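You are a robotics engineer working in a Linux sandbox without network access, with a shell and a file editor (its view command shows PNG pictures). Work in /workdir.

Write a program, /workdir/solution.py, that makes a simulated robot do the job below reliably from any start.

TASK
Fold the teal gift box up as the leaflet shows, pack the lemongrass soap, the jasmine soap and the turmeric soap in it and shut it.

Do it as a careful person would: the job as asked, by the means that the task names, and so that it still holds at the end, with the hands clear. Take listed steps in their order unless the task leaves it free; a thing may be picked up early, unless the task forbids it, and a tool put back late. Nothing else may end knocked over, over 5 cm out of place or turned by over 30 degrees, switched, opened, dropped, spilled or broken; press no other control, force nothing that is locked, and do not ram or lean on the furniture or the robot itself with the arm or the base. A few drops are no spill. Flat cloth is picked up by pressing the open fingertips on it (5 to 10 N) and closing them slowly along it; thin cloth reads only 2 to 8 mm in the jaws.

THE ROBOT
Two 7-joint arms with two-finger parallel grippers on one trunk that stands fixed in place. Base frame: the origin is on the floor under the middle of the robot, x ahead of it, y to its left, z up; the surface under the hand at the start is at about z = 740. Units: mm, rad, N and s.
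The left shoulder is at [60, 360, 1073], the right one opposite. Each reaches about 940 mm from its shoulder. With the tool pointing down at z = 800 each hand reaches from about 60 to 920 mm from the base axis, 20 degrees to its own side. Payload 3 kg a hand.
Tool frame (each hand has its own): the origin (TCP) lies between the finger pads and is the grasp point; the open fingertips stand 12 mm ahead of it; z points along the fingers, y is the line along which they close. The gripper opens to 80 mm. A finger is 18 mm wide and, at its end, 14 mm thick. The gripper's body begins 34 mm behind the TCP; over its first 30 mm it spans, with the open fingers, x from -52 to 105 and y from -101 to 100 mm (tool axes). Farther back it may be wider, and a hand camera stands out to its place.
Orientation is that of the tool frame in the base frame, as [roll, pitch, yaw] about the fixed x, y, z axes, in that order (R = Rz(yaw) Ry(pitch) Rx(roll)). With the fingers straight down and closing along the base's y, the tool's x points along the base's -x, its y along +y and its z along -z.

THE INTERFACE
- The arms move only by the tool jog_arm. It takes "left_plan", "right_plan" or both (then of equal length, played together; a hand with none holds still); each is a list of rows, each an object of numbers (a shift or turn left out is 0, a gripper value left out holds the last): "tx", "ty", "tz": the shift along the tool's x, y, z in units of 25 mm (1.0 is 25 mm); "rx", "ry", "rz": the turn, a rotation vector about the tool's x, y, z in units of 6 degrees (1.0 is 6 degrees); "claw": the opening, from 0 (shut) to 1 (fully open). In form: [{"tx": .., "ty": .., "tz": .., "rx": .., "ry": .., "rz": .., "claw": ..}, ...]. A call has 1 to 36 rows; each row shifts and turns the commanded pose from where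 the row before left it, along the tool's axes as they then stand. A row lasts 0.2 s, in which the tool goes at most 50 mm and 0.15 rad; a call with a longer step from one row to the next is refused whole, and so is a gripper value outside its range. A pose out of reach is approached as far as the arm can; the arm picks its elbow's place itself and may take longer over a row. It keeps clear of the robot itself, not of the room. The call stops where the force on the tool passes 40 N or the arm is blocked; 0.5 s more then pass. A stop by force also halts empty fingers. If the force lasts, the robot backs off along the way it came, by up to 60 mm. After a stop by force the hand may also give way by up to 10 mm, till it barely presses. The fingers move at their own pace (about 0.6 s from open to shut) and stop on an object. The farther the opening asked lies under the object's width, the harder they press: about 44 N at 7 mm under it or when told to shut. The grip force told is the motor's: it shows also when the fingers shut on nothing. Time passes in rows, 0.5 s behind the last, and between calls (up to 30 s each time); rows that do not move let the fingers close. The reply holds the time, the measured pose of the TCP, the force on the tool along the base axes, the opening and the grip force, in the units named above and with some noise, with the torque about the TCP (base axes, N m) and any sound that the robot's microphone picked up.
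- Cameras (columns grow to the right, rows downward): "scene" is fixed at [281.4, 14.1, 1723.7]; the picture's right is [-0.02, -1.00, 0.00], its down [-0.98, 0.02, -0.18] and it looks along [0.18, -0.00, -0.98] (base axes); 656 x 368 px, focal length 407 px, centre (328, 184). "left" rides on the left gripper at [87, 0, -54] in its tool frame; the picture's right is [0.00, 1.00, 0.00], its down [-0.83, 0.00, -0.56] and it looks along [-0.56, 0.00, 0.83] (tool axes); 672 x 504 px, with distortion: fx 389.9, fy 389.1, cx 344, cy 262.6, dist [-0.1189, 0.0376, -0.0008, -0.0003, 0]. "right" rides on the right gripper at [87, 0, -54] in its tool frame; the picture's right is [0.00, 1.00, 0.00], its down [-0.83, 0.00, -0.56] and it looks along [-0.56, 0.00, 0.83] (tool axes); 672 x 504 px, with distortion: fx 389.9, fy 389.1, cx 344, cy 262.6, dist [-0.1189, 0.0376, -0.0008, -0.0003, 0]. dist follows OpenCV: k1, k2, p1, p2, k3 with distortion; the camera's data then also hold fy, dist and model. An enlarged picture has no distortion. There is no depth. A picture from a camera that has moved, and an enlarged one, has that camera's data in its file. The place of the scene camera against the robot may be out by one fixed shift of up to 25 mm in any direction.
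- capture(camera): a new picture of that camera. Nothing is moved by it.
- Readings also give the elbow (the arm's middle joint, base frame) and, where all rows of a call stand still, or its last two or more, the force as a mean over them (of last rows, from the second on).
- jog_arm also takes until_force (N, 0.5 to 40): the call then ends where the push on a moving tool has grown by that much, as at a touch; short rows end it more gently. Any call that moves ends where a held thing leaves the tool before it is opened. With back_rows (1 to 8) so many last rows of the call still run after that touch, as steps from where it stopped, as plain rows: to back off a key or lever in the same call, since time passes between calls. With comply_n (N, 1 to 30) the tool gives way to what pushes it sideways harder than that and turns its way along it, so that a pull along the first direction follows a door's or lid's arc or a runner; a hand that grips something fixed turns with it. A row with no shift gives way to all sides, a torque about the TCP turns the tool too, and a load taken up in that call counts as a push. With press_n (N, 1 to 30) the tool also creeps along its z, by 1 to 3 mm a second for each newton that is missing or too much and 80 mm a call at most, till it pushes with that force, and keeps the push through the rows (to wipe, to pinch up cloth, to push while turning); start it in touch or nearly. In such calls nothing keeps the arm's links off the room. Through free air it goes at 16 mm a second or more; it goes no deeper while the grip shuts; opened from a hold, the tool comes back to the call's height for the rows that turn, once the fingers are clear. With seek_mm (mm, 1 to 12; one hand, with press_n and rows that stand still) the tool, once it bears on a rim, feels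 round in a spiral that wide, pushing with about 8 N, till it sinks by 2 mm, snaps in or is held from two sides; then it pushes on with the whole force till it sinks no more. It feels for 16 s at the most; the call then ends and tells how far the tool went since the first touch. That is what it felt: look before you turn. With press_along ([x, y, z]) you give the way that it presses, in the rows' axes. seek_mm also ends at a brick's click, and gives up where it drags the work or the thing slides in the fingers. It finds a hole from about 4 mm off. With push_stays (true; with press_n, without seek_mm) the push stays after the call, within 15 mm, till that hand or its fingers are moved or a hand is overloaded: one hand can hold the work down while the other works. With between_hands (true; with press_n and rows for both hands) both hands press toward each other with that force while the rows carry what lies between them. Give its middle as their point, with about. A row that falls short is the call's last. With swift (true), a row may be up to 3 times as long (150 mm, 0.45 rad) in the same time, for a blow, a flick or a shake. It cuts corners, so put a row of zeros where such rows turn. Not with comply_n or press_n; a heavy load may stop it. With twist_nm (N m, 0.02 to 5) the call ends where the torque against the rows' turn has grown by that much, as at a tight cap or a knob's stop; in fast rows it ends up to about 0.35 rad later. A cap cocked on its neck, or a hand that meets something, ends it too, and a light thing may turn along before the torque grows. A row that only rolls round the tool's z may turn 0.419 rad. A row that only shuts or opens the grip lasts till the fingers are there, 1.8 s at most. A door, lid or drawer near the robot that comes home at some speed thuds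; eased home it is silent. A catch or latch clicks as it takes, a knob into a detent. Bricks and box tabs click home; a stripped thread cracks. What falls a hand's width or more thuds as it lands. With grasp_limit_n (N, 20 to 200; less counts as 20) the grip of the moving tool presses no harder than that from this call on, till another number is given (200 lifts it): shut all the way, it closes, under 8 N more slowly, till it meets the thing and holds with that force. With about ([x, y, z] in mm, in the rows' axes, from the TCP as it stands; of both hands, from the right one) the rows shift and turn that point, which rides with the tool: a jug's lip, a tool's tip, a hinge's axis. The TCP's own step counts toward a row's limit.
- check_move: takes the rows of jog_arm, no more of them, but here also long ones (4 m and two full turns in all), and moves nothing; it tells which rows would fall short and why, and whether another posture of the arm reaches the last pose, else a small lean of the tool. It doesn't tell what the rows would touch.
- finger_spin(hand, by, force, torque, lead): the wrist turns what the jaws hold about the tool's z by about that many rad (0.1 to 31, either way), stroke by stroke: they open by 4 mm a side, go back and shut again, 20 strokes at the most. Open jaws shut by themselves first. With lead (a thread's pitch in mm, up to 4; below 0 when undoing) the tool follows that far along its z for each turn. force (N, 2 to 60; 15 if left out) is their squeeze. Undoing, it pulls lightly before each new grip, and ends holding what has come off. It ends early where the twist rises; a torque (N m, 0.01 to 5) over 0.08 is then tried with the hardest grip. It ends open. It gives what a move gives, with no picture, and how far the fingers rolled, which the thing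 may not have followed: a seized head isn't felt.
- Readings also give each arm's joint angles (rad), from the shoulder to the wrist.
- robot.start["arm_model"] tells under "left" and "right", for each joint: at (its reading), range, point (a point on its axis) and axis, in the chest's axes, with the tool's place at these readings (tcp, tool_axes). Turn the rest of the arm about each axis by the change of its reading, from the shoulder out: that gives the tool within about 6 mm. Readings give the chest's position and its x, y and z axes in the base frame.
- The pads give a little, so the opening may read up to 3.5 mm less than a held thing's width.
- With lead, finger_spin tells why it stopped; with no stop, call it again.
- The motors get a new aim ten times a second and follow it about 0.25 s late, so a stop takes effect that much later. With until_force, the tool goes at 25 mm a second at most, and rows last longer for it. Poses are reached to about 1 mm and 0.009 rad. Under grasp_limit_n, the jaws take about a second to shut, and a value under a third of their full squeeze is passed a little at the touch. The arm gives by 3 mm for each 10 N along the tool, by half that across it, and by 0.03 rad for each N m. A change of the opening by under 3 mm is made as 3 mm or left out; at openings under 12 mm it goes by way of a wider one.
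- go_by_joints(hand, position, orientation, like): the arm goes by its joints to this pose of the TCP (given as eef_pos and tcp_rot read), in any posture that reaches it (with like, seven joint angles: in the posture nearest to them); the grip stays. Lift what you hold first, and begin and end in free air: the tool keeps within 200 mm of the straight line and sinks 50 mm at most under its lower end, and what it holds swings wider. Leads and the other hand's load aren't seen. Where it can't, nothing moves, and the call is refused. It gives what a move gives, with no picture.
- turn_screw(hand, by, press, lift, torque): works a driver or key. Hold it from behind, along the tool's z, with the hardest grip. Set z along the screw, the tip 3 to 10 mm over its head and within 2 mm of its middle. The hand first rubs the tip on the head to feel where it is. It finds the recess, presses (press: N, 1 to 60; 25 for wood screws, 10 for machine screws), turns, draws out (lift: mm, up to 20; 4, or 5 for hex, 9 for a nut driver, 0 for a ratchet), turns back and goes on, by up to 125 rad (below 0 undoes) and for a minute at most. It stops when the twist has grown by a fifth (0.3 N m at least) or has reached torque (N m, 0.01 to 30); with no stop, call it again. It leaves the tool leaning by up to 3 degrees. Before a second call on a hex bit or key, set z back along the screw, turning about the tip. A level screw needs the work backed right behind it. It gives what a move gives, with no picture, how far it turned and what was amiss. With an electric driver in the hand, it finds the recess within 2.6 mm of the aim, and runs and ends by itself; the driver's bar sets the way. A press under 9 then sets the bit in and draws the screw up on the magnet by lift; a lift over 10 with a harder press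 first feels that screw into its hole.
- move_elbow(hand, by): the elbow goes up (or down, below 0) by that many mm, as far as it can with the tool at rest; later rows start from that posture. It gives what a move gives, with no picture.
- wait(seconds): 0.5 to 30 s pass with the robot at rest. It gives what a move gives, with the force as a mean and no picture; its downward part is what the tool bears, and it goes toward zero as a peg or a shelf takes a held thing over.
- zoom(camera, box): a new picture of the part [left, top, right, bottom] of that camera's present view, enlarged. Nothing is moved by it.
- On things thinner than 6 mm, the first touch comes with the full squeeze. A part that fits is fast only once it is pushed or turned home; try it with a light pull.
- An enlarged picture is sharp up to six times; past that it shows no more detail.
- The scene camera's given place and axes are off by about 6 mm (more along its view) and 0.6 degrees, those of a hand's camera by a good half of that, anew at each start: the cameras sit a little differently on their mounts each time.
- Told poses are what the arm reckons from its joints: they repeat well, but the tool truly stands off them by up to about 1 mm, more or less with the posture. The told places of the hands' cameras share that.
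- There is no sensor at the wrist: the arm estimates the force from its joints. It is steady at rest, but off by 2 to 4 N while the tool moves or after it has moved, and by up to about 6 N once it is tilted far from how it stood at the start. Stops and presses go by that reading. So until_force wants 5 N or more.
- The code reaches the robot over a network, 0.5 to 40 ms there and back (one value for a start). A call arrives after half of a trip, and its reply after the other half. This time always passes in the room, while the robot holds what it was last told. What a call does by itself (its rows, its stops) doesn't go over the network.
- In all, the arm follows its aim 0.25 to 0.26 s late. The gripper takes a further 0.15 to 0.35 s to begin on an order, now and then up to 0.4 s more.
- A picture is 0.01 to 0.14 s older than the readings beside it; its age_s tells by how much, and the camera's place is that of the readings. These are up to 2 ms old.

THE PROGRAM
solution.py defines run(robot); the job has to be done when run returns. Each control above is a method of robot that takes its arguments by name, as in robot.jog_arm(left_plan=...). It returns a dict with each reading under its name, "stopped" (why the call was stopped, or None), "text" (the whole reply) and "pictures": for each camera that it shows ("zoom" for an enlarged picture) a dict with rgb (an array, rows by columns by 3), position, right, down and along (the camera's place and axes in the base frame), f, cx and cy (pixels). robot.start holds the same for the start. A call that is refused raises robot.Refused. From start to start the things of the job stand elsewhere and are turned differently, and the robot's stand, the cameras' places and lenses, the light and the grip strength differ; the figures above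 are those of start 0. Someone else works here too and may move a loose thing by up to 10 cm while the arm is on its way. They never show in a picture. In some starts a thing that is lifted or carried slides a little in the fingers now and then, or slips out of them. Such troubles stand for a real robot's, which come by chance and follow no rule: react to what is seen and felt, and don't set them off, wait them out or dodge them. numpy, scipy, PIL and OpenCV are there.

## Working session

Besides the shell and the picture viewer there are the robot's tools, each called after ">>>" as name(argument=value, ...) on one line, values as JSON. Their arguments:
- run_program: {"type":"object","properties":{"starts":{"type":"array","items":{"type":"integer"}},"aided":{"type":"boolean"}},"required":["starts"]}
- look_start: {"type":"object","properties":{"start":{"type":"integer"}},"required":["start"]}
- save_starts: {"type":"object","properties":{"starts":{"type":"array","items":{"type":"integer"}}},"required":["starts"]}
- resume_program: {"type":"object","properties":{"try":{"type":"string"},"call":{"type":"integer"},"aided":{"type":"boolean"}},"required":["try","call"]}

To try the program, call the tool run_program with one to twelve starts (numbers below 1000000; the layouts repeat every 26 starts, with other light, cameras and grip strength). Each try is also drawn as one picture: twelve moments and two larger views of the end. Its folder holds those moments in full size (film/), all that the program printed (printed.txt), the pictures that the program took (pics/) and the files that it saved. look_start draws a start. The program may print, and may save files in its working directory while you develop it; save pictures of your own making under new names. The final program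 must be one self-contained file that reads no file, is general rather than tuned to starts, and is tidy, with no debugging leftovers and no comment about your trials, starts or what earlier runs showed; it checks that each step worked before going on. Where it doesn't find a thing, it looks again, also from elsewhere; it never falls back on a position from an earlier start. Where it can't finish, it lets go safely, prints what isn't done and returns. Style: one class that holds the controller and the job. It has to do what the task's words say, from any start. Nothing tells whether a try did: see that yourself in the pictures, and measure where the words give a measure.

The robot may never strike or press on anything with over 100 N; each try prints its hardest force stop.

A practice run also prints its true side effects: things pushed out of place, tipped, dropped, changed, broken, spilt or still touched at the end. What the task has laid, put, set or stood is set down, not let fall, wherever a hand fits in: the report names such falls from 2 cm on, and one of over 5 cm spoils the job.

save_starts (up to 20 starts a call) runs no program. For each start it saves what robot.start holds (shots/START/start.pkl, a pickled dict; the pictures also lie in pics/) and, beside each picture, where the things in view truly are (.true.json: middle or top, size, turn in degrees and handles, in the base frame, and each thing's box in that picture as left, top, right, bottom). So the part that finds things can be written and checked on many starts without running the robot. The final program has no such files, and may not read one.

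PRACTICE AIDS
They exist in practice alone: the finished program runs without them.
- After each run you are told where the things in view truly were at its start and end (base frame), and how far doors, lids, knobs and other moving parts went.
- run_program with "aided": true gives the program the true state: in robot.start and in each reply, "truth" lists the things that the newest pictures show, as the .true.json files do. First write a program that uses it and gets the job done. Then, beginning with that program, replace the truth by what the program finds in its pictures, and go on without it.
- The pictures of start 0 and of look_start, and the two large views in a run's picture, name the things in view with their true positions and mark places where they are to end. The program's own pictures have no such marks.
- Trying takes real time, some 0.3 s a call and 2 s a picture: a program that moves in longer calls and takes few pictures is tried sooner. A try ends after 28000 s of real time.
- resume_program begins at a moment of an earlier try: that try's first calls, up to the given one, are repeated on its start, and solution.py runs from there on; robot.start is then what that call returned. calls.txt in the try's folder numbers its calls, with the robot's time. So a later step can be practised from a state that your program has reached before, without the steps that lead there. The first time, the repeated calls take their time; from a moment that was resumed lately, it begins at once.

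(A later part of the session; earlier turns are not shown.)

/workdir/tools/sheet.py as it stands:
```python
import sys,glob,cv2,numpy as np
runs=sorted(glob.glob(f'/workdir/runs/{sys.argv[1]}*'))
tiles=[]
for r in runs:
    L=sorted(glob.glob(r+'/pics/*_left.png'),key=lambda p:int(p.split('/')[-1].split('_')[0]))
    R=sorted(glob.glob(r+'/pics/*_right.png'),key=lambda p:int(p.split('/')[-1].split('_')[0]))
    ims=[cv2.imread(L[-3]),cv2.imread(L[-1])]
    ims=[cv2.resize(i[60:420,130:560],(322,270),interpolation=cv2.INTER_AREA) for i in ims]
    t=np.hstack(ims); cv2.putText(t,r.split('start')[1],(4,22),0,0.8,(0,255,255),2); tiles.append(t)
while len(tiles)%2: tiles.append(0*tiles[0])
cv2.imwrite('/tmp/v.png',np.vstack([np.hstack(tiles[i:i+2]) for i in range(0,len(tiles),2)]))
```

>>> run_program(starts=[218,219,220,221,222,223,224,225,226,227])

```text
start 218: the program ran to its end; ended at 1484 s after 654 calls; force stops 0; side effects: none; picture: runs/097_start218/film.png
truly, at the start (base frame, mm): teal gift box middle [419.0, -248.0, 741.0], turned 10.0 degrees; lemongrass soap middle [326.0, 214.0, 752.0], turned -135.0 degrees; teal gift box inside top [419.0, -247.0, 743.0], turned 10.0 degrees; jasmine soap middle [622.0, 115.0, 752.0], turned 132.0 degrees; turmeric soap middle [405.0, -482.0, 752.0], turned 111.0 degrees; teal gift box inner wall middle [442.0, -373.0, 741.0], turned to 0.0 degrees (shut 90.0, open 0.0); teal gift box wall top middle [438.0, -351.0, 741.0], turned to -0.0 degrees (shut 90.0, open 0.0); teal gift box front wall middle [434.0, -328.0, 741.0], turned to -0.0 degrees (shut 90.0, open 0.0); teal gift box right front ear middle [548.0, -308.0, 741.0], turned to 0.0 degrees (shut 90.0, open 0.0); teal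 gift box left front ear middle [320.0, -350.0, 741.0], turned to 0.0 degrees (shut 90.0, open 0.0); teal gift box right side middle [534.0, -227.0, 741.0], turned to 0.0 degrees (shut 90.0, open 0.0); teal gift box left side middle [305.0, -269.0, 741.0], turned to 0.0 degrees (shut 90.0, open 0.0); teal gift box right lid wing middle [495.0, -72.0, 741.0], turned to 0.0 degrees (shut 90.0, open 0.0); teal gift box back wall middle [405.0, -168.0, 741.0], turned to -0.0 degrees (shut 90.0, open 0.0); teal gift box lid flap middle [378.0, -23.0, 741.0], turned to 0.0 degrees (shut 90.0, open 0.0); teal gift box right back ear middle [519.0, -148.0, 741.0], turned to 0.0 degrees (shut 90.0, open 0.0)
truly, at the end (base frame, mm): teal gift box middle [346.0, 1.0, 741.0], turned -94.0 degrees; teal gift box inside top [348.0, 1.0, 743.0], turned -94.0 degrees; teal gift box left lid wing middle [357.0, 91.0, 765.0], turned to 94.1 degrees (shut 90.0, open 0.0); teal gift box right lid wing middle [346.0, -90.0, 765.0], turned to 93.7 degrees (shut 90.0, open 0.0); teal gift box left side middle [353.0, 97.0, 761.0], turned to 89.4 degrees (shut 90.0, open 0.0); teal gift box right side middle [340.0, -96.0, 761.0], turned to 89.3 degrees (shut 90.0, open 0.0); teal gift box lid middle [354.0, 0.0, 779.0], turned to 94.5 degrees (shut 90.0, open 0.0); teal gift box back wall middle [409.0, -3.0, 761.0], turned to 86.9 degrees (shut 90.0, open 0.0); teal gift box wall top middle [288.0, 5.0, 781.0], turned to 84.7 degrees (shut 90.0, open 0.0); teal gift box lid flap middle [296.0, 4.0, 762.0], turned to 84.8 degrees (shut 90.0, open 0.0); teal gift box inner wall middle [292.0, 4.0, 762.0], turned to 94.2 degrees (shut 90.0, open 0.0); teal gift box front wall middle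 [285.0, 5.0, 761.0], turned to 89.2 degrees (shut 90.0, open 0.0); leaflet middle [798.0, -139.0, 873.0], turned -89.0 degrees
truly, parts that move: teal gift box inner wall turns from 90 (shut) to 0 (open) degrees: 0 at the start, -1.2 to 110.1 on the way, 94.2 at the end; teal gift box wall top turns from 90 (shut) to 0 (open) degrees: -0 at the start, -0 to 98.2 on the way, 84.7 at the end; teal gift box front wall turns from 90 (shut) to 0 (open) degrees: -0 at the start, -0 to 90.7 on the way, 89.2 at the end; teal gift box right front ear turns from 90 (shut) to 0 (open) degrees: 0 at the start, -34 to 145.7 on the way, 89.5 at the end; teal gift box left front ear turns from 90 (shut) to 0 (open) degrees: 0 at the start, -43.1 to 145 on the way, 89.5 at the end; teal gift box right side turns from 90 (shut) to 0 (open) degrees: 0 at the start, 0 to 147.8 on the way, 89.3 at the end; teal gift box left side turns from 90 (shut) to 0 (open) degrees: 0 at the start, 0 to 150 on the way, 89.4 at the end; teal gift box right lid wing turns from 90 (shut) to 0 (open) degrees: 0 at the start, 0 to 159.5 on the way, 93.7 at the end
Trying again: the lemongrass soap is not in the fingers
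Trying again: a soap has slipped or met something
The box is folded, packed and shut.

start 219: the program ran to its end; ended at 1225 s after 544 calls; force stops 0; side effects: none; picture: runs/097_start219/film.png
truly, at the start (base frame, mm): teal gift box middle [360.0, -174.0, 741.0], turned -103.0 degrees; lemongrass soap middle [522.0, 87.0, 752.0], turned -58.0 degrees; teal gift box inside top [361.0, -174.0, 743.0], turned -103.0 degrees; jasmine soap middle [415.0, 214.0, 752.0], turned 18.0 degrees; turmeric soap middle [339.0, -400.0, 752.0], turned -8.0 degrees; teal gift box right lid wing middle [493.0, -312.0, 741.0], turned to 0.0 degrees (shut 90.0, open 0.0); teal gift box lid flap middle [583.0, -224.0, 741.0], turned to 0.0 degrees (shut 90.0, open 0.0); teal gift box lid middle [513.0, -208.0, 741.0], turned to -0.0 degrees (shut 90.0, open 0.0); teal gift box right back ear middle [413.0, -304.0, 741.0], turned to 0.0 degrees (shut 90.0, open 0.0); leaflet middle [822.0, -171.0, 873.0], turned -92.0 degrees; teal gift box back wall middle [439.0, -191.0, 741.0], turned to -0.0 degrees (shut 90.0, open 0.0); teal gift box left lid wing middle [539.0, -105.0, 741.0], turned to 0.0 degrees (shut 90.0, open 0.0); teal gift box right side middle [334.0, -287.0, 741.0], turned to 0.0 degrees (shut 90.0, open 0.0); teal gift box left back ear middle [464.0, -78.0, 741.0], turned to 0.0 degrees (shut 90.0, open 0.0); teal gift box left side middle [385.0, -60.0, 741.0], turned to 0.0 degrees (shut 90.0, open 0.0); teal gift box right front ear middle [254.0, -269.0, 741.0], turned to -0.0 degrees (shut 90.0, open 0.0)
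truly, at the end (base frame, mm): teal gift box middle [373.0, 1.0, 741.0], turned -92.0 degrees; teal gift box inside top [374.0, 1.0, 743.0], turned -92.0 degrees; teal gift box left lid wing middle [381.0, 92.0, 764.0], turned to 92.9 degrees (shut 90.0, open 0.0); teal gift box right lid wing middle [374.0, -90.0, 764.0], turned to 94.6 degrees (shut 90.0, open 0.0); teal gift box left side middle [377.0, 98.0, 761.0], turned to 89.4 degrees (shut 90.0, open 0.0); teal gift box right side middle [369.0, -96.0, 761.0], turned to 89.4 degrees (shut 90.0, open 0.0); teal gift box left back ear middle [434.0, 73.0, 761.0], turned to 89.3 degrees (shut 90.0, open 0.0); teal gift box lid middle [380.0, 1.0, 779.0], turned to 94.8 degrees (shut 90.0, open 0.0); teal gift box back wall middle [435.0, -2.0, 761.0], turned to 86.9 degrees (shut 90.0, open 0.0); teal gift box wall top middle [314.0, 3.0, 781.0], turned to 86.2 degrees (shut 90.0, open 0.0); teal gift box lid flap middle [322.0, 3.0, 762.0], turned to 84.5 degrees (shut 90.0, open 0.0); teal gift box inner wall middle [318.0, 3.0, 762.0], turned to 92.8 degrees (shut 90.0, open 0.0); teal gift box front wall middle [311.0, 4.0, 761.0], turned to 89.2 degrees (shut 90.0, open 0.0); leaflet middle [822.0, -171.0, 873.0], turned -92.0 degrees
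truly, parts that move: teal gift box right lid wing turns from 90 (shut) to 0 (open) degrees: 0 at the start, 0 to 160.7 on the way, 94.6 at the end; teal gift box lid flap turns from 90 (shut) to 0 (open) degrees: 0 at the start, 0 to 105.2 on the way, 84.5 at the end; teal gift box lid turns from 90 (shut) to 0 (open) degrees: -0 at the start, -0.4 to 94.8 on the way, 94.8 at the end; teal gift box right back ear turns from 90 (shut) to 0 (open) degrees: 0 at the start, -35 to 146.3 on the way, 89.2 at the end; teal gift box back wall turns from 90 (shut) to 0 (open) degrees: -0 at the start, -0.3 to 90.7 on the way, 86.9 at the end; teal gift box left lid wing turns from 90 (shut) to 0 (open) degrees: 0 at the start, 0 to 157.8 on the way, 92.9 at the end; teal gift box right side turns from 90 (shut) to 0 (open) degrees: 0 at the start, 0 to 148 on the way, 89.4 at the end; teal gift box left back ear turns from 90 (shut) to 0 (open) degrees: 0 at the start, -32.2 to 146.1 on the way, 89.3 at the end
The box is folded, packed and shut.

start 220: the program ran to its end; ended at 1139 s after 510 calls; force stops 0; side effects: none; picture: runs/097_start220/film.png
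truly, at the start (base frame, mm): teal gift box middle [514.0, -57.0, 741.0], turned -76.0 degrees; lemongrass soap middle [485.0, 247.0, 752.0], turned -11.0 degrees; teal gift box inside top [515.0, -57.0, 743.0], turned -76.0 degrees; jasmine soap middle [645.0, 323.0, 752.0], turned -120.0 degrees; turmeric soap middle [412.0, -336.0, 752.0], turned -154.0 degrees; teal gift box right back ear middle [619.0, -151.0, 741.0], turned to 0.0 degrees (shut 90.0, open 0.0); teal gift box right side middle [541.0, -170.0, 741.0], turned to 0.0 degrees (shut 90.0, open 0.0); teal gift box right lid wing middle [694.0, -123.0, 741.0], turned to 0.0 degrees (shut 90.0, open 0.0); teal gift box right front ear middle [461.0, -189.0, 741.0], turned to 0.0 degrees (shut 90.0, open 0.0); leaflet middle [868.0, -93.0, 873.0], turned -80.0 degrees; teal gift box left lid wing middle [644.0, 83.0, 741.0], turned to 0.0 degrees (shut 90.0, open 0.0); teal gift box left back ear middle [565.0, 74.0, 741.0], turned to 0.0 degrees (shut 90.0, open 0.0); teal gift box back wall middle [593.0, -38.0, 741.0], turned to -0.0 degrees (shut 90.0, open 0.0); teal gift box lid middle [667.0, -20.0, 741.0], turned to -0.0 degrees (shut 90.0, open 0.0); teal gift box left side middle [486.0, 56.0, 741.0], turned to 0.0 degrees (shut 90.0, open 0.0); teal gift box front wall middle [435.0, -76.0, 741.0], turned to -0.0 degrees (shut 90.0, open 0.0)
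truly, at the end (base frame, mm): teal gift box middle [388.0, 1.0, 741.0], turned -93.0 degrees; teal gift box inside top [389.0, 1.0, 743.0], turned -93.0 degrees; teal gift box left lid wing middle [398.0, 92.0, 765.0], turned to 93.2 degrees (shut 90.0, open 0.0); teal gift box right lid wing middle [387.0, -90.0, 765.0], turned to 93.6 degrees (shut 90.0, open 0.0); teal gift box left side middle [393.0, 98.0, 761.0], turned to 89.3 degrees (shut 90.0, open 0.0); teal gift box right side middle [382.0, -95.0, 761.0], turned to 89.3 degrees (shut 90.0, open 0.0); teal gift box lid middle [395.0, 1.0, 779.0], turned to 94.6 degrees (shut 90.0, open 0.0); teal gift box back wall middle [450.0, -3.0, 761.0], turned to 86.9 degrees (shut 90.0, open 0.0); teal gift box wall top middle [329.0, 5.0, 781.0], turned to 85.1 degrees (shut 90.0, open 0.0); teal gift box lid flap middle [337.0, 4.0, 762.0], turned to 84.7 degrees (shut 90.0, open 0.0); teal gift box inner wall middle [333.0, 5.0, 762.0], turned to 93.8 degrees (shut 90.0, open 0.0); teal gift box front wall middle [326.0, 5.0, 761.0], turned to 89.2 degrees (shut 90.0, open 0.0)
truly, parts that move: teal gift box right back ear turns from 90 (shut) to 0 (open) degrees: 0 at the start, -34.3 to 146 on the way, 89.2 at the end; teal gift box right side turns from 90 (shut) to 0 (open) degrees: 0 at the start, 0 to 147.9 on the way, 89.3 at the end; teal gift box right lid wing turns from 90 (shut) to 0 (open) degrees: 0 at the start, 0 to 159.1 on the way, 93.6 at the end; teal gift box right front ear turns from 90 (shut) to 0 (open) degrees: 0 at the start, -34.3 to 145.1 on the way, 89.5 at the end; teal gift box left lid wing turns from 90 (shut) to 0 (open) degrees: 0 at the start, 0 to 158.5 on the way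, 93.2 at the end; teal gift box left back ear turns from 90 (shut) to 0 (open) degrees: 0 at the start, -33.9 to 145.8 on the way, 89.2 at the end; teal gift box back wall turns from 90 (shut) to 0 (open) degrees: -0 at the start, -0 to 90.6 on the way, 86.9 at the end; teal gift box lid turns from 90 (shut) to 0 (open) degrees: -0 at the start, -0.3 to 94.6 on the way, 94.6 at the end
The box is folded, packed and shut.

start 221: the program ran to its end; ended at 1153 s after 511 calls; force stops 0; side effects: none; picture: runs/097_start221/film.png
truly, at the start (base frame, mm): teal gift box middle [440.0, 145.0, 741.0], turned -76.0 degrees; lemongrass soap middle [572.0, 351.0, 752.0], turned -97.0 degrees; teal gift box inside top [441.0, 146.0, 743.0], turned -76.0 degrees; jasmine soap middle [361.0, 428.0, 752.0], turned 30.0 degrees; turmeric soap middle [552.0, -146.0, 752.0], turned -90.0 degrees; teal gift box right back ear middle [546.0, 52.0, 741.0], turned to 0.0 degrees (shut 90.0, open 0.0); teal gift box right lid wing middle [620.0, 81.0, 741.0], turned to 0.0 degrees (shut 90.0, open 0.0); teal gift box right side middle [468.0, 33.0, 741.0], turned to 0.0 degrees (shut 90.0, open 0.0); leaflet middle [802.0, 17.0, 873.0], turned -92.0 degrees; teal gift box back wall middle [518.0, 165.0, 741.0], turned to -0.0 degrees (shut 90.0, open 0.0); teal gift box lid middle [592.0, 183.0, 741.0], turned to -0.0 degrees (shut 90.0, open 0.0); teal gift box right front ear middle [388.0, 13.0, 741.0], turned to 0.0 degrees (shut 90.0, open 0.0); teal gift box lid flap middle [662.0, 200.0, 741.0], turned to 0.0 degrees (shut 90.0, open 0.0); teal gift box left back ear middle [490.0, 277.0, 741.0], turned to 0.0 degrees (shut 90.0, open 0.0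); teal gift box front wall middle [361.0, 126.0, 741.0], turned to -0.0 degrees (shut 90.0, open 0.0); teal gift box left side middle [412.0, 258.0, 741.0], turned to 0.0 degrees (shut 90.0, open 0.0)
truly, at the end (base frame, mm): teal gift box middle [354.0, 2.0, 741.0], turned -93.0 degrees; teal gift box inside top [356.0, 2.0, 743.0], turned -93.0 degrees; teal gift box left lid wing middle [363.0, 93.0, 765.0], turned to 94.4 degrees (shut 90.0, open 0.0); teal gift box right lid wing middle [355.0, -89.0, 765.0], turned to 94.9 degrees (shut 90.0, open 0.0); teal gift box left side middle [358.0, 99.0, 761.0], turned to 89.4 degrees (shut 90.0, open 0.0); teal gift box right side middle [350.0, -94.0, 761.0], turned to 89.6 degrees (shut 90.0, open 0.0); teal gift box lid middle [361.0, 2.0, 779.0], turned to 94.8 degrees (shut 90.0, open 0.0); teal gift box back wall middle [417.0, -1.0, 761.0], turned to 86.9 degrees (shut 90.0, open 0.0); teal gift box wall top middle [295.0, 5.0, 781.0], turned to 84.0 degrees (shut 90.0, open 0.0); teal gift box lid flap middle [304.0, 4.0, 762.0], turned to 84.5 degrees (shut 90.0, open 0.0); teal gift box inner wall middle [299.0, 5.0, 762.0], turned to 94.9 degrees (shut 90.0, open 0.0); teal gift box front wall middle [292.0, 5.0, 761.0], turned to 89.2 degrees (shut 90.0, open 0.0); leaflet middle [802.0, 17.0, 873.0], turned -92.0 degrees
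truly, parts that move: teal gift box right back ear turns from 90 (shut) to 0 (open) degrees: 0 at the start, -42.1 to 145.5 on the way, 89.2 at the end; teal gift box right lid wing turns from 90 (shut) to 0 (open) degrees: 0 at the start, 0 to 161 on the way, 94.9 at the end; teal gift box right side turns from 90 (shut) to 0 (open) degrees: 0 at the start, 0 to 149.8 on the way, 89.6 at the end; teal gift box back wall turns from 90 (shut) to 0 (open) degrees: -0 at the start, -0 to 90.6 on the way, 86.9 at the end; teal gift box lid turns from 90 (shut) to 0 (open) degrees: -0 at the start, -0.3 to 94.8 on the way, 94.8 at the end; teal gift box right front ear turns from 90 (shut) to 0 (open) degrees: 0 at the start, -42.2 to 145.4 on the way, 89.5 at the end; teal gift box lid flap turns from 90 (shut) to 0 (open) degrees: 0 at the start, 0 to 107.9 on the way, 84.5 at the end; teal gift box left back ear turns from 90 (shut) to 0 (open) degrees: 0 at the start, -36.7 to 145.3 on the way, 89.2 at the end
The box is folded, packed and shut.

start 222: the program ran to its end; ended at 1074 s after 475 calls; force stops 0; side effects: none; picture: runs/097_start222/film.png
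truly, at the start (base frame, mm): teal gift box middle [411.0, 28.0, 741.0], turned -81.0 degrees; lemongrass soap middle [305.0, 237.0, 752.0], turned -168.0 degrees; teal gift box inside top [412.0, 29.0, 743.0], turned -81.0 degrees; jasmine soap middle [425.0, 207.0, 752.0], turned -81.0 degrees; turmeric soap middle [452.0, -254.0, 752.0], turned -45.0 degrees; teal gift box right back ear middle [508.0, -74.0, 741.0], turned to 0.0 degrees (shut 90.0, open 0.0); teal gift box right side middle [429.0, -86.0, 741.0], turned to 0.0 degrees (shut 90.0, open 0.0); teal gift box right lid wing middle [585.0, -52.0, 741.0], turned to 0.0 degrees (shut 90.0, open 0.0); teal gift box left lid wing middle [552.0, 158.0, 741.0], turned to 0.0 degrees (shut 90.0, open 0.0); teal gift box left back ear middle [472.0, 155.0, 741.0], turned to 0.0 degrees (shut 90.0, open 0.0); leaflet middle [765.0, 110.0, 873.0], turned -77.0 degrees; teal gift box right front ear middle [347.0, -99.0, 741.0], turned to 0.0 degrees (shut 90.0, open 0.0); teal gift box left side middle [393.0, 143.0, 741.0], turned to 0.0 degrees (shut 90.0, open 0.0); teal gift box lid middle [566.0, 53.0, 741.0], turned to -0.0 degrees (shut 90.0, open 0.0); teal gift box back wall middle [491.0, 41.0, 741.0], turned to -0.0 degrees (shut 90.0, open 0.0); teal gift box lid flap middle [637.0, 64.0, 741.0], turned to 0.0 degrees (shut 90.0, open 0.0)
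truly, at the end (base frame, mm): teal gift box middle [348.0, 0.0, 741.0], turned -93.0 degrees; teal gift box inside top [350.0, 0.0, 743.0], turned -93.0 degrees; teal gift box left lid wing middle [358.0, 91.0, 764.0], turned to 93.3 degrees (shut 90.0, open 0.0); teal gift box right lid wing middle [348.0, -91.0, 764.0], turned to 93.8 degrees (shut 90.0, open 0.0); teal gift box left side middle [354.0, 97.0, 761.0], turned to 89.6 degrees (shut 90.0, open 0.0); teal gift box right side middle [342.0, -96.0, 761.0], turned to 89.6 degrees (shut 90.0, open 0.0); teal gift box lid middle [355.0, 0.0, 779.0], turned to 94.9 degrees (shut 90.0, open 0.0); teal gift box back wall middle [410.0, -3.0, 761.0], turned to 86.9 degrees (shut 90.0, open 0.0); teal gift box wall top middle [289.0, 4.0, 781.0], turned to 85.3 degrees (shut 90.0, open 0.0); teal gift box lid flap middle [298.0, 3.0, 762.0], turned to 84.5 degrees (shut 90.0, open 0.0); teal gift box inner wall middle [293.0, 3.0, 762.0], turned to 93.6 degrees (shut 90.0, open 0.0); teal gift box front wall middle [286.0, 4.0, 761.0], turned to 89.2 degrees (shut 90.0, open 0.0); leaflet middle [765.0, 110.0, 873.0], turned -77.0 degrees
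truly, parts that move: teal gift box right back ear turns from 90 (shut) to 0 (open) degrees: 0 at the start, -41.1 to 145.4 on the way, 89.2 at the end; teal gift box right side turns from 90 (shut) to 0 (open) degrees: 0 at the start, 0 to 149.5 on the way, 89.6 at the end; teal gift box right lid wing turns from 90 (shut) to 0 (open) degrees: 0 at the start, 0 to 159.5 on the way, 93.8 at the end; teal gift box left lid wing turns from 90 (shut) to 0 (open) degrees: 0 at the start, 0 to 158.7 on the way, 93.3 at the end; teal gift box left back ear turns from 90 (shut) to 0 (open) degrees: 0 at the start, -40.9 to 145.3 on the way, 89.2 at the end; teal gift box right front ear turns from 90 (shut) to 0 (open) degrees: 0 at the start, -41.1 to 145.5 on the way, 89.5 at the end; teal gift box left side turns from 90 (shut) to 0 (open) degrees: 0 at the start, 0 to 149.5 on the way, 89.6 at the end; teal gift box lid turns from 90 (shut) to 0 (open) degrees: -0 at the start, -0.3 to 94.9 on the way, 94.9 at the end
The box is folded, packed and shut.

start 223: the program ran to its end; ended at 1154 s after 518 calls; force stops 0; side effects: none; picture: runs/097_start223/film.png
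truly, at the start (base frame, mm): teal gift box middle [379.0, 36.0, 741.0], turned -53.0 degrees; lemongrass soap middle [419.0, 272.0, 752.0], turned 20.0 degrees; teal gift box inside top [380.0, 37.0, 743.0], turned -53.0 degrees; jasmine soap middle [568.0, 270.0, 752.0], turned 80.0 degrees; turmeric soap middle [445.0, -225.0, 752.0], turned 85.0 degrees; teal gift box right back ear middle [513.0, -7.0, 741.0], turned to 0.0 degrees (shut 90.0, open 0.0); teal gift box right side middle [449.0, -57.0, 741.0], turned to 0.0 degrees (shut 90.0, open 0.0); teal gift box right lid wing middle [570.0, 48.0, 741.0], turned to 0.0 degrees (shut 90.0, open 0.0); leaflet middle [759.0, 89.0, 873.0], turned -87.0 degrees; teal gift box right front ear middle [384.0, -107.0, 741.0], turned to 0.0 degrees (shut 90.0, open 0.0); teal gift box back wall middle [443.0, 85.0, 741.0], turned to -0.0 degrees (shut 90.0, open 0.0); teal gift box lid middle [504.0, 131.0, 741.0], turned to -0.0 degrees (shut 90.0, open 0.0); teal gift box left lid wing middle [441.0, 217.0, 741.0], turned to 0.0 degrees (shut 90.0, open 0.0); teal gift box front wall middle [314.0, -14.0, 741.0], turned to -0.0 degrees (shut 90.0, open 0.0); teal gift box lid flap middle [560.0, 175.0, 741.0], turned to 0.0 degrees (shut 90.0, open 0.0); teal gift box wall top middle [296.0, -28.0, 741.0], turned to -0.0 degrees (shut 90.0, open 0.0)
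truly, at the end (base frame, mm): teal gift box middle [348.0, 0.0, 741.0], turned -93.0 degrees; teal gift box inside top [350.0, 0.0, 743.0], turned -93.0 degrees; teal gift box left lid wing middle [358.0, 91.0, 765.0], turned to 94.1 degrees (shut 90.0, open 0.0); teal gift box right lid wing middle [347.0, -91.0, 765.0], turned to 93.8 degrees (shut 90.0, open 0.0); teal gift box left side middle [354.0, 96.0, 761.0], turned to 89.7 degrees (shut 90.0, open 0.0); teal gift box right side middle [342.0, -97.0, 761.0], turned to 89.2 degrees (shut 90.0, open 0.0); teal gift box right back ear middle [402.0, -78.0, 761.0], turned to 89.3 degrees (shut 90.0, open 0.0); teal gift box lid middle [355.0, 0.0, 779.0], turned to 94.4 degrees (shut 90.0, open 0.0); teal gift box back wall middle [410.0, -4.0, 761.0], turned to 86.9 degrees (shut 90.0, open 0.0); teal gift box wall top middle [289.0, 3.0, 781.0], turned to 86.1 degrees (shut 90.0, open 0.0); teal gift box lid flap middle [298.0, 3.0, 763.0], turned to 85.0 degrees (shut 90.0, open 0.0); teal gift box inner wall middle [293.0, 3.0, 762.0], turned to 92.8 degrees (shut 90.0, open 0.0); teal gift box front wall middle [286.0, 4.0, 761.0], turned to 89.2 degrees (shut 90.0, open 0.0); leaflet middle [759.0, 89.0, 873.0], turned -87.0 degrees
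truly, parts that move: teal gift box right back ear turns from 90 (shut) to 0 (open) degrees: 0 at the start, -35.5 to 145.5 on the way, 89.3 at the end; teal gift box right side turns from 90 (shut) to 0 (open) degrees: 0 at the start, 0 to 148.2 on the way, 89.2 at the end; teal gift box right lid wing turns from 90 (shut) to 0 (open) degrees: 0 at the start, 0 to 159.6 on the way, 93.8 at the end; teal gift box right front ear turns from 90 (shut) to 0 (open) degrees: 0 at the start, -35.6 to 145.7 on the way, 89.5 at the end; teal gift box back wall turns from 90 (shut) to 0 (open) degrees: -0 at the start, -0 to 90.6 on the way, 86.9 at the end; teal gift box lid turns from 90 (shut) to 0 (open) degrees: -0 at the start, -0.3 to 94.4 on the way, 94.4 at the end; teal gift box left lid wing turns from 90 (shut) to 0 (open) degrees: 0 at the start, 0 to 159.8 on the way, 94.1 at the end; teal gift box front wall turns from 90 (shut) to 0 (open) degrees: -0 at the start, -0 to 90.6 on the way, 89.2 at the end
The box is folded, packed and shut.

start 224: the program ran to its end; ended at 1011 s after 445 calls; force stops 0; side effects: none; picture: runs/097_start224/film.png
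truly, at the start (base frame, mm): teal gift box middle [435.0, -24.0, 741.0], turned -58.0 degrees; lemongrass soap middle [508.0, 238.0, 752.0], turned -82.0 degrees; teal gift box inside top [436.0, -24.0, 743.0], turned -58.0 degrees; jasmine soap middle [671.0, 235.0, 752.0], turned -135.0 degrees; turmeric soap middle [566.0, -230.0, 752.0], turned -28.0 degrees; teal gift box right side middle [496.0, -123.0, 741.0], turned to 0.0 degrees (shut 90.0, open 0.0); teal gift box right back ear middle [564.0, -81.0, 741.0], turned to 0.0 degrees (shut 90.0, open 0.0); teal gift box right front ear middle [425.0, -166.0, 741.0], turned to 0.0 degrees (shut 90.0, open 0.0); teal gift box right lid wing middle [626.0, -31.0, 741.0], turned to 0.0 degrees (shut 90.0, open 0.0); teal gift box left lid wing middle [515.0, 150.0, 741.0], turned to 0.0 degrees (shut 90.0, open 0.0); teal gift box back wall middle [504.0, 18.0, 741.0], turned to -0.0 degrees (shut 90.0, open 0.0); leaflet middle [891.0, -106.0, 873.0], turned -91.0 degrees; teal gift box left back ear middle [443.0, 116.0, 741.0], turned to 0.0 degrees (shut 90.0, open 0.0); teal gift box front wall middle [365.0, -67.0, 741.0], turned to -0.0 degrees (shut 90.0, open 0.0); teal gift box lid middle [569.0, 58.0, 741.0], turned to -0.0 degrees (shut 90.0, open 0.0); teal gift box wall top middle [346.0, -79.0, 741.0], turned to -0.0 degrees (shut 90.0, open 0.0)
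truly, at the end (base frame, mm): teal gift box middle [436.0, 0.0, 741.0], turned -93.0 degrees; teal gift box inside top [438.0, 0.0, 743.0], turned -93.0 degrees; teal gift box left lid wing middle [445.0, 91.0, 765.0], turned to 92.1 degrees (shut 90.0, open 0.0); teal gift box right lid wing middle [436.0, -92.0, 765.0], turned to 92.3 degrees (shut 90.0, open 0.0); teal gift box left side middle [441.0, 97.0, 761.0], turned to 89.2 degrees (shut 90.0, open 0.0); teal gift box right side middle [431.0, -97.0, 761.0], turned to 89.2 degrees (shut 90.0, open 0.0); teal gift box lid middle [443.0, 0.0, 779.0], turned to 94.4 degrees (shut 90.0, open 0.0); teal gift box back wall middle [499.0, -3.0, 761.0], turned to 86.9 degrees (shut 90.0, open 0.0); teal gift box wall top middle [377.0, 3.0, 781.0], turned to 83.2 degrees (shut 90.0, open 0.0); teal gift box lid flap middle [386.0, 2.0, 763.0], turned to 85.0 degrees (shut 90.0, open 0.0); teal gift box inner wall middle [381.0, 2.0, 762.0], turned to 95.7 degrees (shut 90.0, open 0.0); teal gift box front wall middle [374.0, 3.0, 761.0], turned to 89.2 degrees (shut 90.0, open 0.0); leaflet middle [891.0, -106.0, 873.0], turned -91.0 degrees
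truly, parts that move: teal gift box right side turns from 90 (shut) to 0 (open) degrees: 0 at the start, 0 to 146.3 on the way, 89.2 at the end; teal gift box right back ear turns from 90 (shut) to 0 (open) degrees: 0 at the start, -27.9 to 145.3 on the way, 89.3 at the end; teal gift box right front ear turns from 90 (shut) to 0 (open) degrees: 0 at the start, -27.9 to 146.3 on the way, 89.5 at the end; teal gift box right lid wing turns from 90 (shut) to 0 (open) degrees: 0 at the start, 0 to 157.2 on the way, 92.3 at the end; teal gift box left lid wing turns from 90 (shut) to 0 (open) degrees: 0 at the start, 0 to 156.9 on the way, 92.1 at the end; teal gift box back wall turns from 90 (shut) to 0 (open) degrees: -0 at the start, -0.1 to 90.7 on the way, 86.9 at the end; teal gift box left back ear turns from 90 (shut) to 0 (open) degrees: 0 at the start, -29.3 to 145.7 on the way, 89.3 at the end; teal gift box front wall turns from 90 (shut) to 0 (open) degrees: -0 at the start, -0 to 90.7 on the way, 89.2 at the end
The box is folded, packed and shut.

start 225: the program ran to its end; ended at 1076 s after 476 calls; force stops 0; side effects: none; picture: runs/097_start225/film.png
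truly, at the start (base frame, mm): teal gift box middle [421.0, -2.0, 741.0], turned -78.0 degrees; lemongrass soap middle [464.0, 238.0, 752.0], turned -31.0 degrees; teal gift box inside top [423.0, -1.0, 743.0], turned -78.0 degrees; jasmine soap middle [617.0, 192.0, 752.0], turned -131.0 degrees; turmeric soap middle [590.0, -236.0, 752.0], turned 65.0 degrees; teal gift box left lid wing middle [556.0, 136.0, 741.0], turned to 0.0 degrees (shut 90.0, open 0.0); teal gift box left back ear middle [476.0, 128.0, 741.0], turned to 0.0 degrees (shut 90.0, open 0.0); teal gift box right side middle [446.0, -115.0, 741.0], turned to 0.0 degrees (shut 90.0, open 0.0); teal gift box lid flap middle [645.0, 46.0, 741.0], turned to 0.0 degrees (shut 90.0, open 0.0); teal gift box right back ear middle [524.0, -98.0, 741.0], turned to 0.0 degrees (shut 90.0, open 0.0); teal gift box lid middle [575.0, 31.0, 741.0], turned to -0.0 degrees (shut 90.0, open 0.0); teal gift box right front ear middle [365.0, -132.0, 741.0], turned to 0.0 degrees (shut 90.0, open 0.0); teal gift box left side middle [397.0, 112.0, 741.0], turned to 0.0 degrees (shut 90.0, open 0.0); teal gift box right lid wing middle [600.0, -72.0, 741.0], turned to 0.0 degrees (shut 90.0, open 0.0); teal gift box back wall middle [501.0, 15.0, 741.0], turned to -0.0 degrees (shut 90.0, open 0.0); leaflet middle [890.0, 41.0, 873.0], turned -83.0 degrees
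truly, at the end (base frame, mm): teal gift box middle [434.0, 1.0, 741.0], turned -93.0 degrees; teal gift box inside top [435.0, 0.0, 743.0], turned -93.0 degrees; teal gift box left lid wing middle [443.0, 91.0, 764.0], turned to 93.4 degrees (shut 90.0, open 0.0); teal gift box right lid wing middle [434.0, -91.0, 764.0], turned to 93.9 degrees (shut 90.0, open 0.0); teal gift box left side middle [439.0, 97.0, 761.0], turned to 89.4 degrees (shut 90.0, open 0.0); teal gift box right side middle [429.0, -96.0, 761.0], turned to 89.4 degrees (shut 90.0, open 0.0); teal gift box right back ear middle [488.0, -77.0, 761.0], turned to 89.5 degrees (shut 90.0, open 0.0); teal gift box lid middle [441.0, 0.0, 779.0], turned to 94.9 degrees (shut 90.0, open 0.0); teal gift box back wall middle [496.0, -3.0, 761.0], turned to 86.9 degrees (shut 90.0, open 0.0); teal gift box wall top middle [375.0, 4.0, 781.0], turned to 83.6 degrees (shut 90.0, open 0.0); teal gift box lid flap middle [383.0, 3.0, 762.0], turned to 84.4 degrees (shut 90.0, open 0.0); teal gift box inner wall middle [379.0, 3.0, 762.0], turned to 95.3 degrees (shut 90.0, open 0.0); teal gift box front wall middle [372.0, 4.0, 761.0], turned to 89.2 degrees (shut 90.0, open 0.0); leaflet middle [890.0, 41.0, 873.0], turned -83.0 degrees
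truly, parts that move: teal gift box left lid wing turns from 90 (shut) to 0 (open) degrees: 0 at the start, 0 to 159 on the way, 93.4 at the end; teal gift box left back ear turns from 90 (shut) to 0 (open) degrees: 0 at the start, -28.1 to 146.3 on the way, 89.5 at the end; teal gift box right side turns from 90 (shut) to 0 (open) degrees: 0 at the start, 0 to 148 on the way, 89.4 at the end; teal gift box lid flap turns from 90 (shut) to 0 (open) degrees: 0 at the start, 0 to 107 on the way, 84.4 at the end; teal gift box right back ear turns from 90 (shut) to 0 (open) degrees: 0 at the start, -34.8 to 145.9 on the way, 89.5 at the end; teal gift box lid turns from 90 (shut) to 0 (open) degrees: -0 at the start, -0.3 to 94.9 on the way, 94.9 at the end; teal gift box right front ear turns from 90 (shut) to 0 (open) degrees: 0 at the start, -34.9 to 145.1 on the way, 89.5 at the end; teal gift box left side turns from 90 (shut) to 0 (open) degrees: 0 at the start, 0 to 146.5 on the way, 89.4 at the end
The box is folded, packed and shut.

start 226: the program ran to its end; ended at 1149 s after 501 calls; force stops 0; side effects: none; picture: runs/097_start226/film.png
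truly, at the start (base frame, mm): teal gift box middle [414.0, -62.0, 741.0], turned -110.0 degrees; lemongrass soap middle [593.0, 157.0, 752.0], turned 75.0 degrees; teal gift box inside top [416.0, -63.0, 743.0], turned -110.0 degrees; jasmine soap middle [471.0, 240.0, 752.0], turned -139.0 degrees; turmeric soap middle [476.0, -270.0, 752.0], turned 177.0 degrees; teal gift box right lid wing middle [529.0, -216.0, 741.0], turned to 0.0 degrees (shut 90.0, open 0.0); teal gift box left back ear middle [529.0, 20.0, 741.0], turned to 0.0 degrees (shut 90.0, open 0.0); teal gift box right back ear middle [451.0, -198.0, 741.0], turned to 0.0 degrees (shut 90.0, open 0.0); teal gift box left side middle [453.0, 47.0, 741.0], turned to 0.0 degrees (shut 90.0, open 0.0); teal gift box lid middle [562.0, -115.0, 741.0], turned to -0.0 degrees (shut 90.0, open 0.0); teal gift box back wall middle [491.0, -89.0, 741.0], turned to -0.0 degrees (shut 90.0, open 0.0); teal gift box right side middle [375.0, -172.0, 741.0], turned to 0.0 degrees (shut 90.0, open 0.0); teal gift box left lid wing middle [600.0, -15.0, 741.0], turned to 0.0 degrees (shut 90.0, open 0.0); teal gift box left front ear middle [375.0, 75.0, 741.0], turned to 0.0 degrees (shut 90.0, open 0.0); teal gift box lid flap middle [630.0, -139.0, 741.0], turned to 0.0 degrees (shut 90.0, open 0.0); teal gift box right front ear middle [298.0, -144.0, 741.0], turned to 0.0 degrees (shut 90.0, open 0.0)
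truly, at the end (base frame, mm): teal gift box middle [367.0, 2.0, 741.0], turned -94.0 degrees; teal gift box inside top [369.0, 2.0, 743.0], turned -94.0 degrees; teal gift box left lid wing middle [377.0, 92.0, 765.0], turned to 93.9 degrees (shut 90.0, open 0.0); teal gift box right lid wing middle [366.0, -89.0, 765.0], turned to 93.9 degrees (shut 90.0, open 0.0); teal gift box left side middle [373.0, 99.0, 761.0], turned to 89.3 degrees (shut 90.0, open 0.0); teal gift box right side middle [361.0, -95.0, 761.0], turned to 89.3 degrees (shut 90.0, open 0.0); teal gift box lid middle [374.0, 2.0, 779.0], turned to 94.6 degrees (shut 90.0, open 0.0); teal gift box back wall middle [430.0, -2.0, 761.0], turned to 86.9 degrees (shut 90.0, open 0.0); teal gift box wall top middle [308.0, 6.0, 781.0], turned to 83.3 degrees (shut 90.0, open 0.0); teal gift box lid flap middle [317.0, 5.0, 762.0], turned to 84.8 degrees (shut 90.0, open 0.0); teal gift box inner wall middle [312.0, 5.0, 762.0], turned to 95.6 degrees (shut 90.0, open 0.0); teal gift box front wall middle [305.0, 6.0, 761.0], turned to 89.2 degrees (shut 90.0, open 0.0); leaflet middle [814.0, -15.0, 873.0], turned -91.0 degrees
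truly, parts that move: teal gift box right lid wing turns from 90 (shut) to 0 (open) degrees: 0 at the start, 0 to 159.4 on the way, 93.9 at the end; teal gift box left back ear turns from 90 (shut) to 0 (open) degrees: 0 at the start, -34.2 to 145.3 on the way, 89.3 at the end; teal gift box right back ear turns from 90 (shut) to 0 (open) degrees: 0 at the start, -31 to 146.1 on the way, 89.3 at the end; teal gift box left side turns from 90 (shut) to 0 (open) degrees: 0 at the start, 0 to 147.8 on the way, 89.3 at the end; teal gift box lid turns from 90 (shut) to 0 (open) degrees: -0 at the start, -0.4 to 94.6 on the way, 94.6 at the end; teal gift box back wall turns from 90 (shut) to 0 (open) degrees: -0 at the start, -0.1 to 90.6 on the way, 86.9 at the end; teal gift box right side turns from 90 (shut) to 0 (open) degrees: 0 at the start, 0 to 147.1 on the way, 89.3 at the end; teal gift box left lid wing turns from 90 (shut) to 0 (open) degrees: 0 at the start, 0 to 159.6 on the way, 93.9 at the end
The box is folded, packed and shut.

start 227: the program ran to its end; ended at 1190 s after 530 calls; force stops 0; side effects: none; picture: runs/097_start227/film.png
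truly, at the start (base frame, mm): teal gift box middle [417.0, -84.0, 741.0], turned -114.0 degrees; lemongrass soap middle [365.0, 200.0, 752.0], turned 61.0 degrees; teal gift box inside top [419.0, -85.0, 743.0], turned -114.0 degrees; jasmine soap middle [579.0, 105.0, 752.0], turned -97.0 degrees; turmeric soap middle [347.0, -315.0, 752.0], turned -15.0 degrees; teal gift box right back ear middle [443.0, -223.0, 741.0], turned to 0.0 degrees (shut 90.0, open 0.0); teal gift box right lid wing middle [519.0, -246.0, 741.0], turned to 0.0 degrees (shut 90.0, open 0.0); teal gift box back wall middle [491.0, -117.0, 741.0], turned to -0.0 degrees (shut 90.0, open 0.0); teal gift box lid middle [561.0, -149.0, 741.0], turned to -0.0 degrees (shut 90.0, open 0.0); teal gift box right side middle [369.0, -190.0, 741.0], turned to 0.0 degrees (shut 90.0, open 0.0); teal gift box lid flap middle [626.0, -178.0, 741.0], turned to 0.0 degrees (shut 90.0, open 0.0); teal gift box right front ear middle [294.0, -155.0, 741.0], turned to 0.0 degrees (shut 90.0, open 0.0); teal gift box left back ear middle [538.0, -11.0, 741.0], turned to 0.0 degrees (shut 90.0, open 0.0); teal gift box left lid wing middle [607.0, -53.0, 741.0], turned to 0.0 degrees (shut 90.0, open 0.0); teal gift box left side middle [465.0, 22.0, 741.0], turned to 0.0 degrees (shut 90.0, open 0.0); teal gift box front wall middle [343.0, -50.0, 741.0], turned to -0.0 degrees (shut 90.0, open 0.0)
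truly, at the end (base frame, mm): teal gift box middle [357.0, 0.0, 741.0], turned -93.0 degrees; teal gift box inside top [358.0, 0.0, 743.0], turned -93.0 degrees; teal gift box left lid wing middle [367.0, 90.0, 764.0], turned to 94.9 degrees (shut 90.0, open 0.0); teal gift box right lid wing middle [356.0, -91.0, 764.0], turned to 94.9 degrees (shut 90.0, open 0.0); teal gift box left side middle [363.0, 96.0, 761.0], turned to 89.9 degrees (shut 90.0, open 0.0); teal gift box right side middle [351.0, -96.0, 761.0], turned to 90.0 degrees (shut 90.0, open 0.0); teal gift box lid middle [364.0, 0.0, 778.0], turned to 95.1 degrees (shut 90.0, open 0.0); teal gift box back wall middle [419.0, -4.0, 761.0], turned to 86.9 degrees (shut 90.0, open 0.0); teal gift box wall top middle [298.0, 4.0, 781.0], turned to 86.3 degrees (shut 90.0, open 0.0); teal gift box lid flap middle [307.0, 3.0, 761.0], turned to 84.2 degrees (shut 90.0, open 0.0); teal gift box inner wall middle [302.0, 3.0, 762.0], turned to 92.6 degrees (shut 90.0, open 0.0); teal gift box front wall middle [295.0, 4.0, 761.0], turned to 89.2 degrees (shut 90.0, open 0.0); leaflet middle [804.0, -170.0, 873.0], turned -92.0 degrees
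truly, parts that move: teal gift box right back ear turns from 90 (shut) to 0 (open) degrees: 0 at the start, -48.7 to 146.2 on the way, 89.3 at the end; teal gift box right lid wing turns from 90 (shut) to 0 (open) degrees: 0 at the start, 0 to 161.1 on the way, 94.9 at the end; teal gift box back wall turns from 90 (shut) to 0 (open) degrees: -0 at the start, -0 to 90.6 on the way, 86.9 at the end; teal gift box lid turns from 90 (shut) to 0 (open) degrees: -0 at the start, -0.1 to 95.1 on the way, 95.1 at the end; teal gift box right side turns from 90 (shut) to 0 (open) degrees: 0 at the start, 0 to 151.5 on the way, 90 at the end; teal gift box lid flap turns from 90 (shut) to 0 (open) degrees: 0 at the start, 0 to 105.8 on the way, 84.2 at the end; teal gift box right front ear turns from 90 (shut) to 0 (open) degrees: 0 at the start, -48.8 to 145.2 on the way, 89.5 at the end; teal gift box left back ear turns from 90 (shut) to 0 (open) degrees: 0 at the start, -47.9 to 146.2 on the way, 89.3 at the end
The box is folded, packed and shut.
```

```bash
cd /workdir && cmp solution.py src/final_097.py && echo same && ./py tools/sheet.py 097 && ls runs | tail -11
```

```text
same
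096_start217
097_start218
097_start219
097_start220
097_start221
097_start222
097_start223
097_start224
097_start225
097_start226
097_start227
```

View /tmp/v.png

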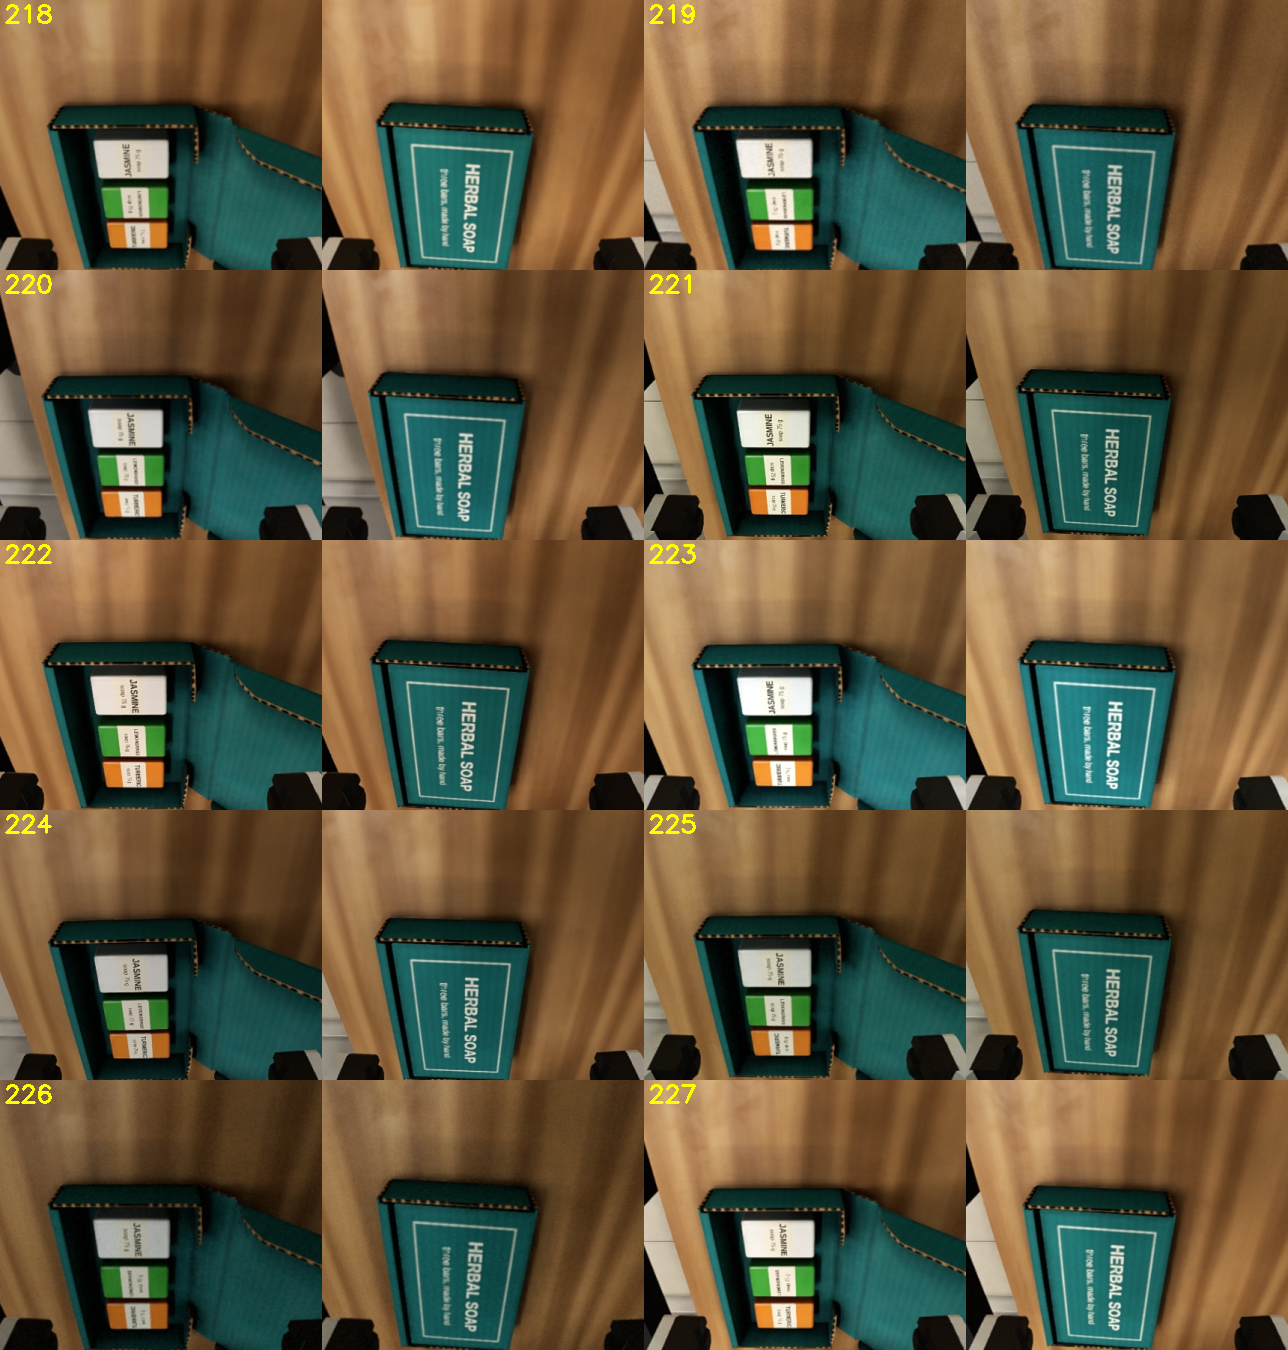

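```bash
cd /workdir && grep -n -i "left the tool\|thud\|stopped" runs/097_start218/calls.txt | cut -c1-260 | head; head -c 600 runs/097_start218/calls.txt
```

```text
1 1.4 s jog_arm
2 4.9 s jog_arm
3 5.0 s capture
4 5.1 s capture
5 7.0 s jog_arm
6 7.0 s capture
7 7.1 s capture
8 12.0 s jog_arm
9 15.2 s jog_arm
10 15.2 s capture
11 18.4 s jog_arm
12 18.5 s capture
13 21.5 s jog_arm
14 21.5 s capture
15 24.4 s jog_arm
16 24.4 s capture
17 26.2 s jog_arm
18 30.4 s jog_arm
19 33.3 s jog_arm
20 33.3 s capture
21 36.6 s jog_arm
22 36.6 s capture
23 39.6 s jog_arm
24 39.7 s capture
25 42.5 s jog_arm
26 42.5 s capture
27 46.4 s jog_arm
28 49.4 s jog_arm
29 49.4 s capture
30 49.5 s capture
31 51.5 s jog_arm
32 51.5 s capture
33 51.7 s capture
34 55.8 s jog_arm
35 5
```

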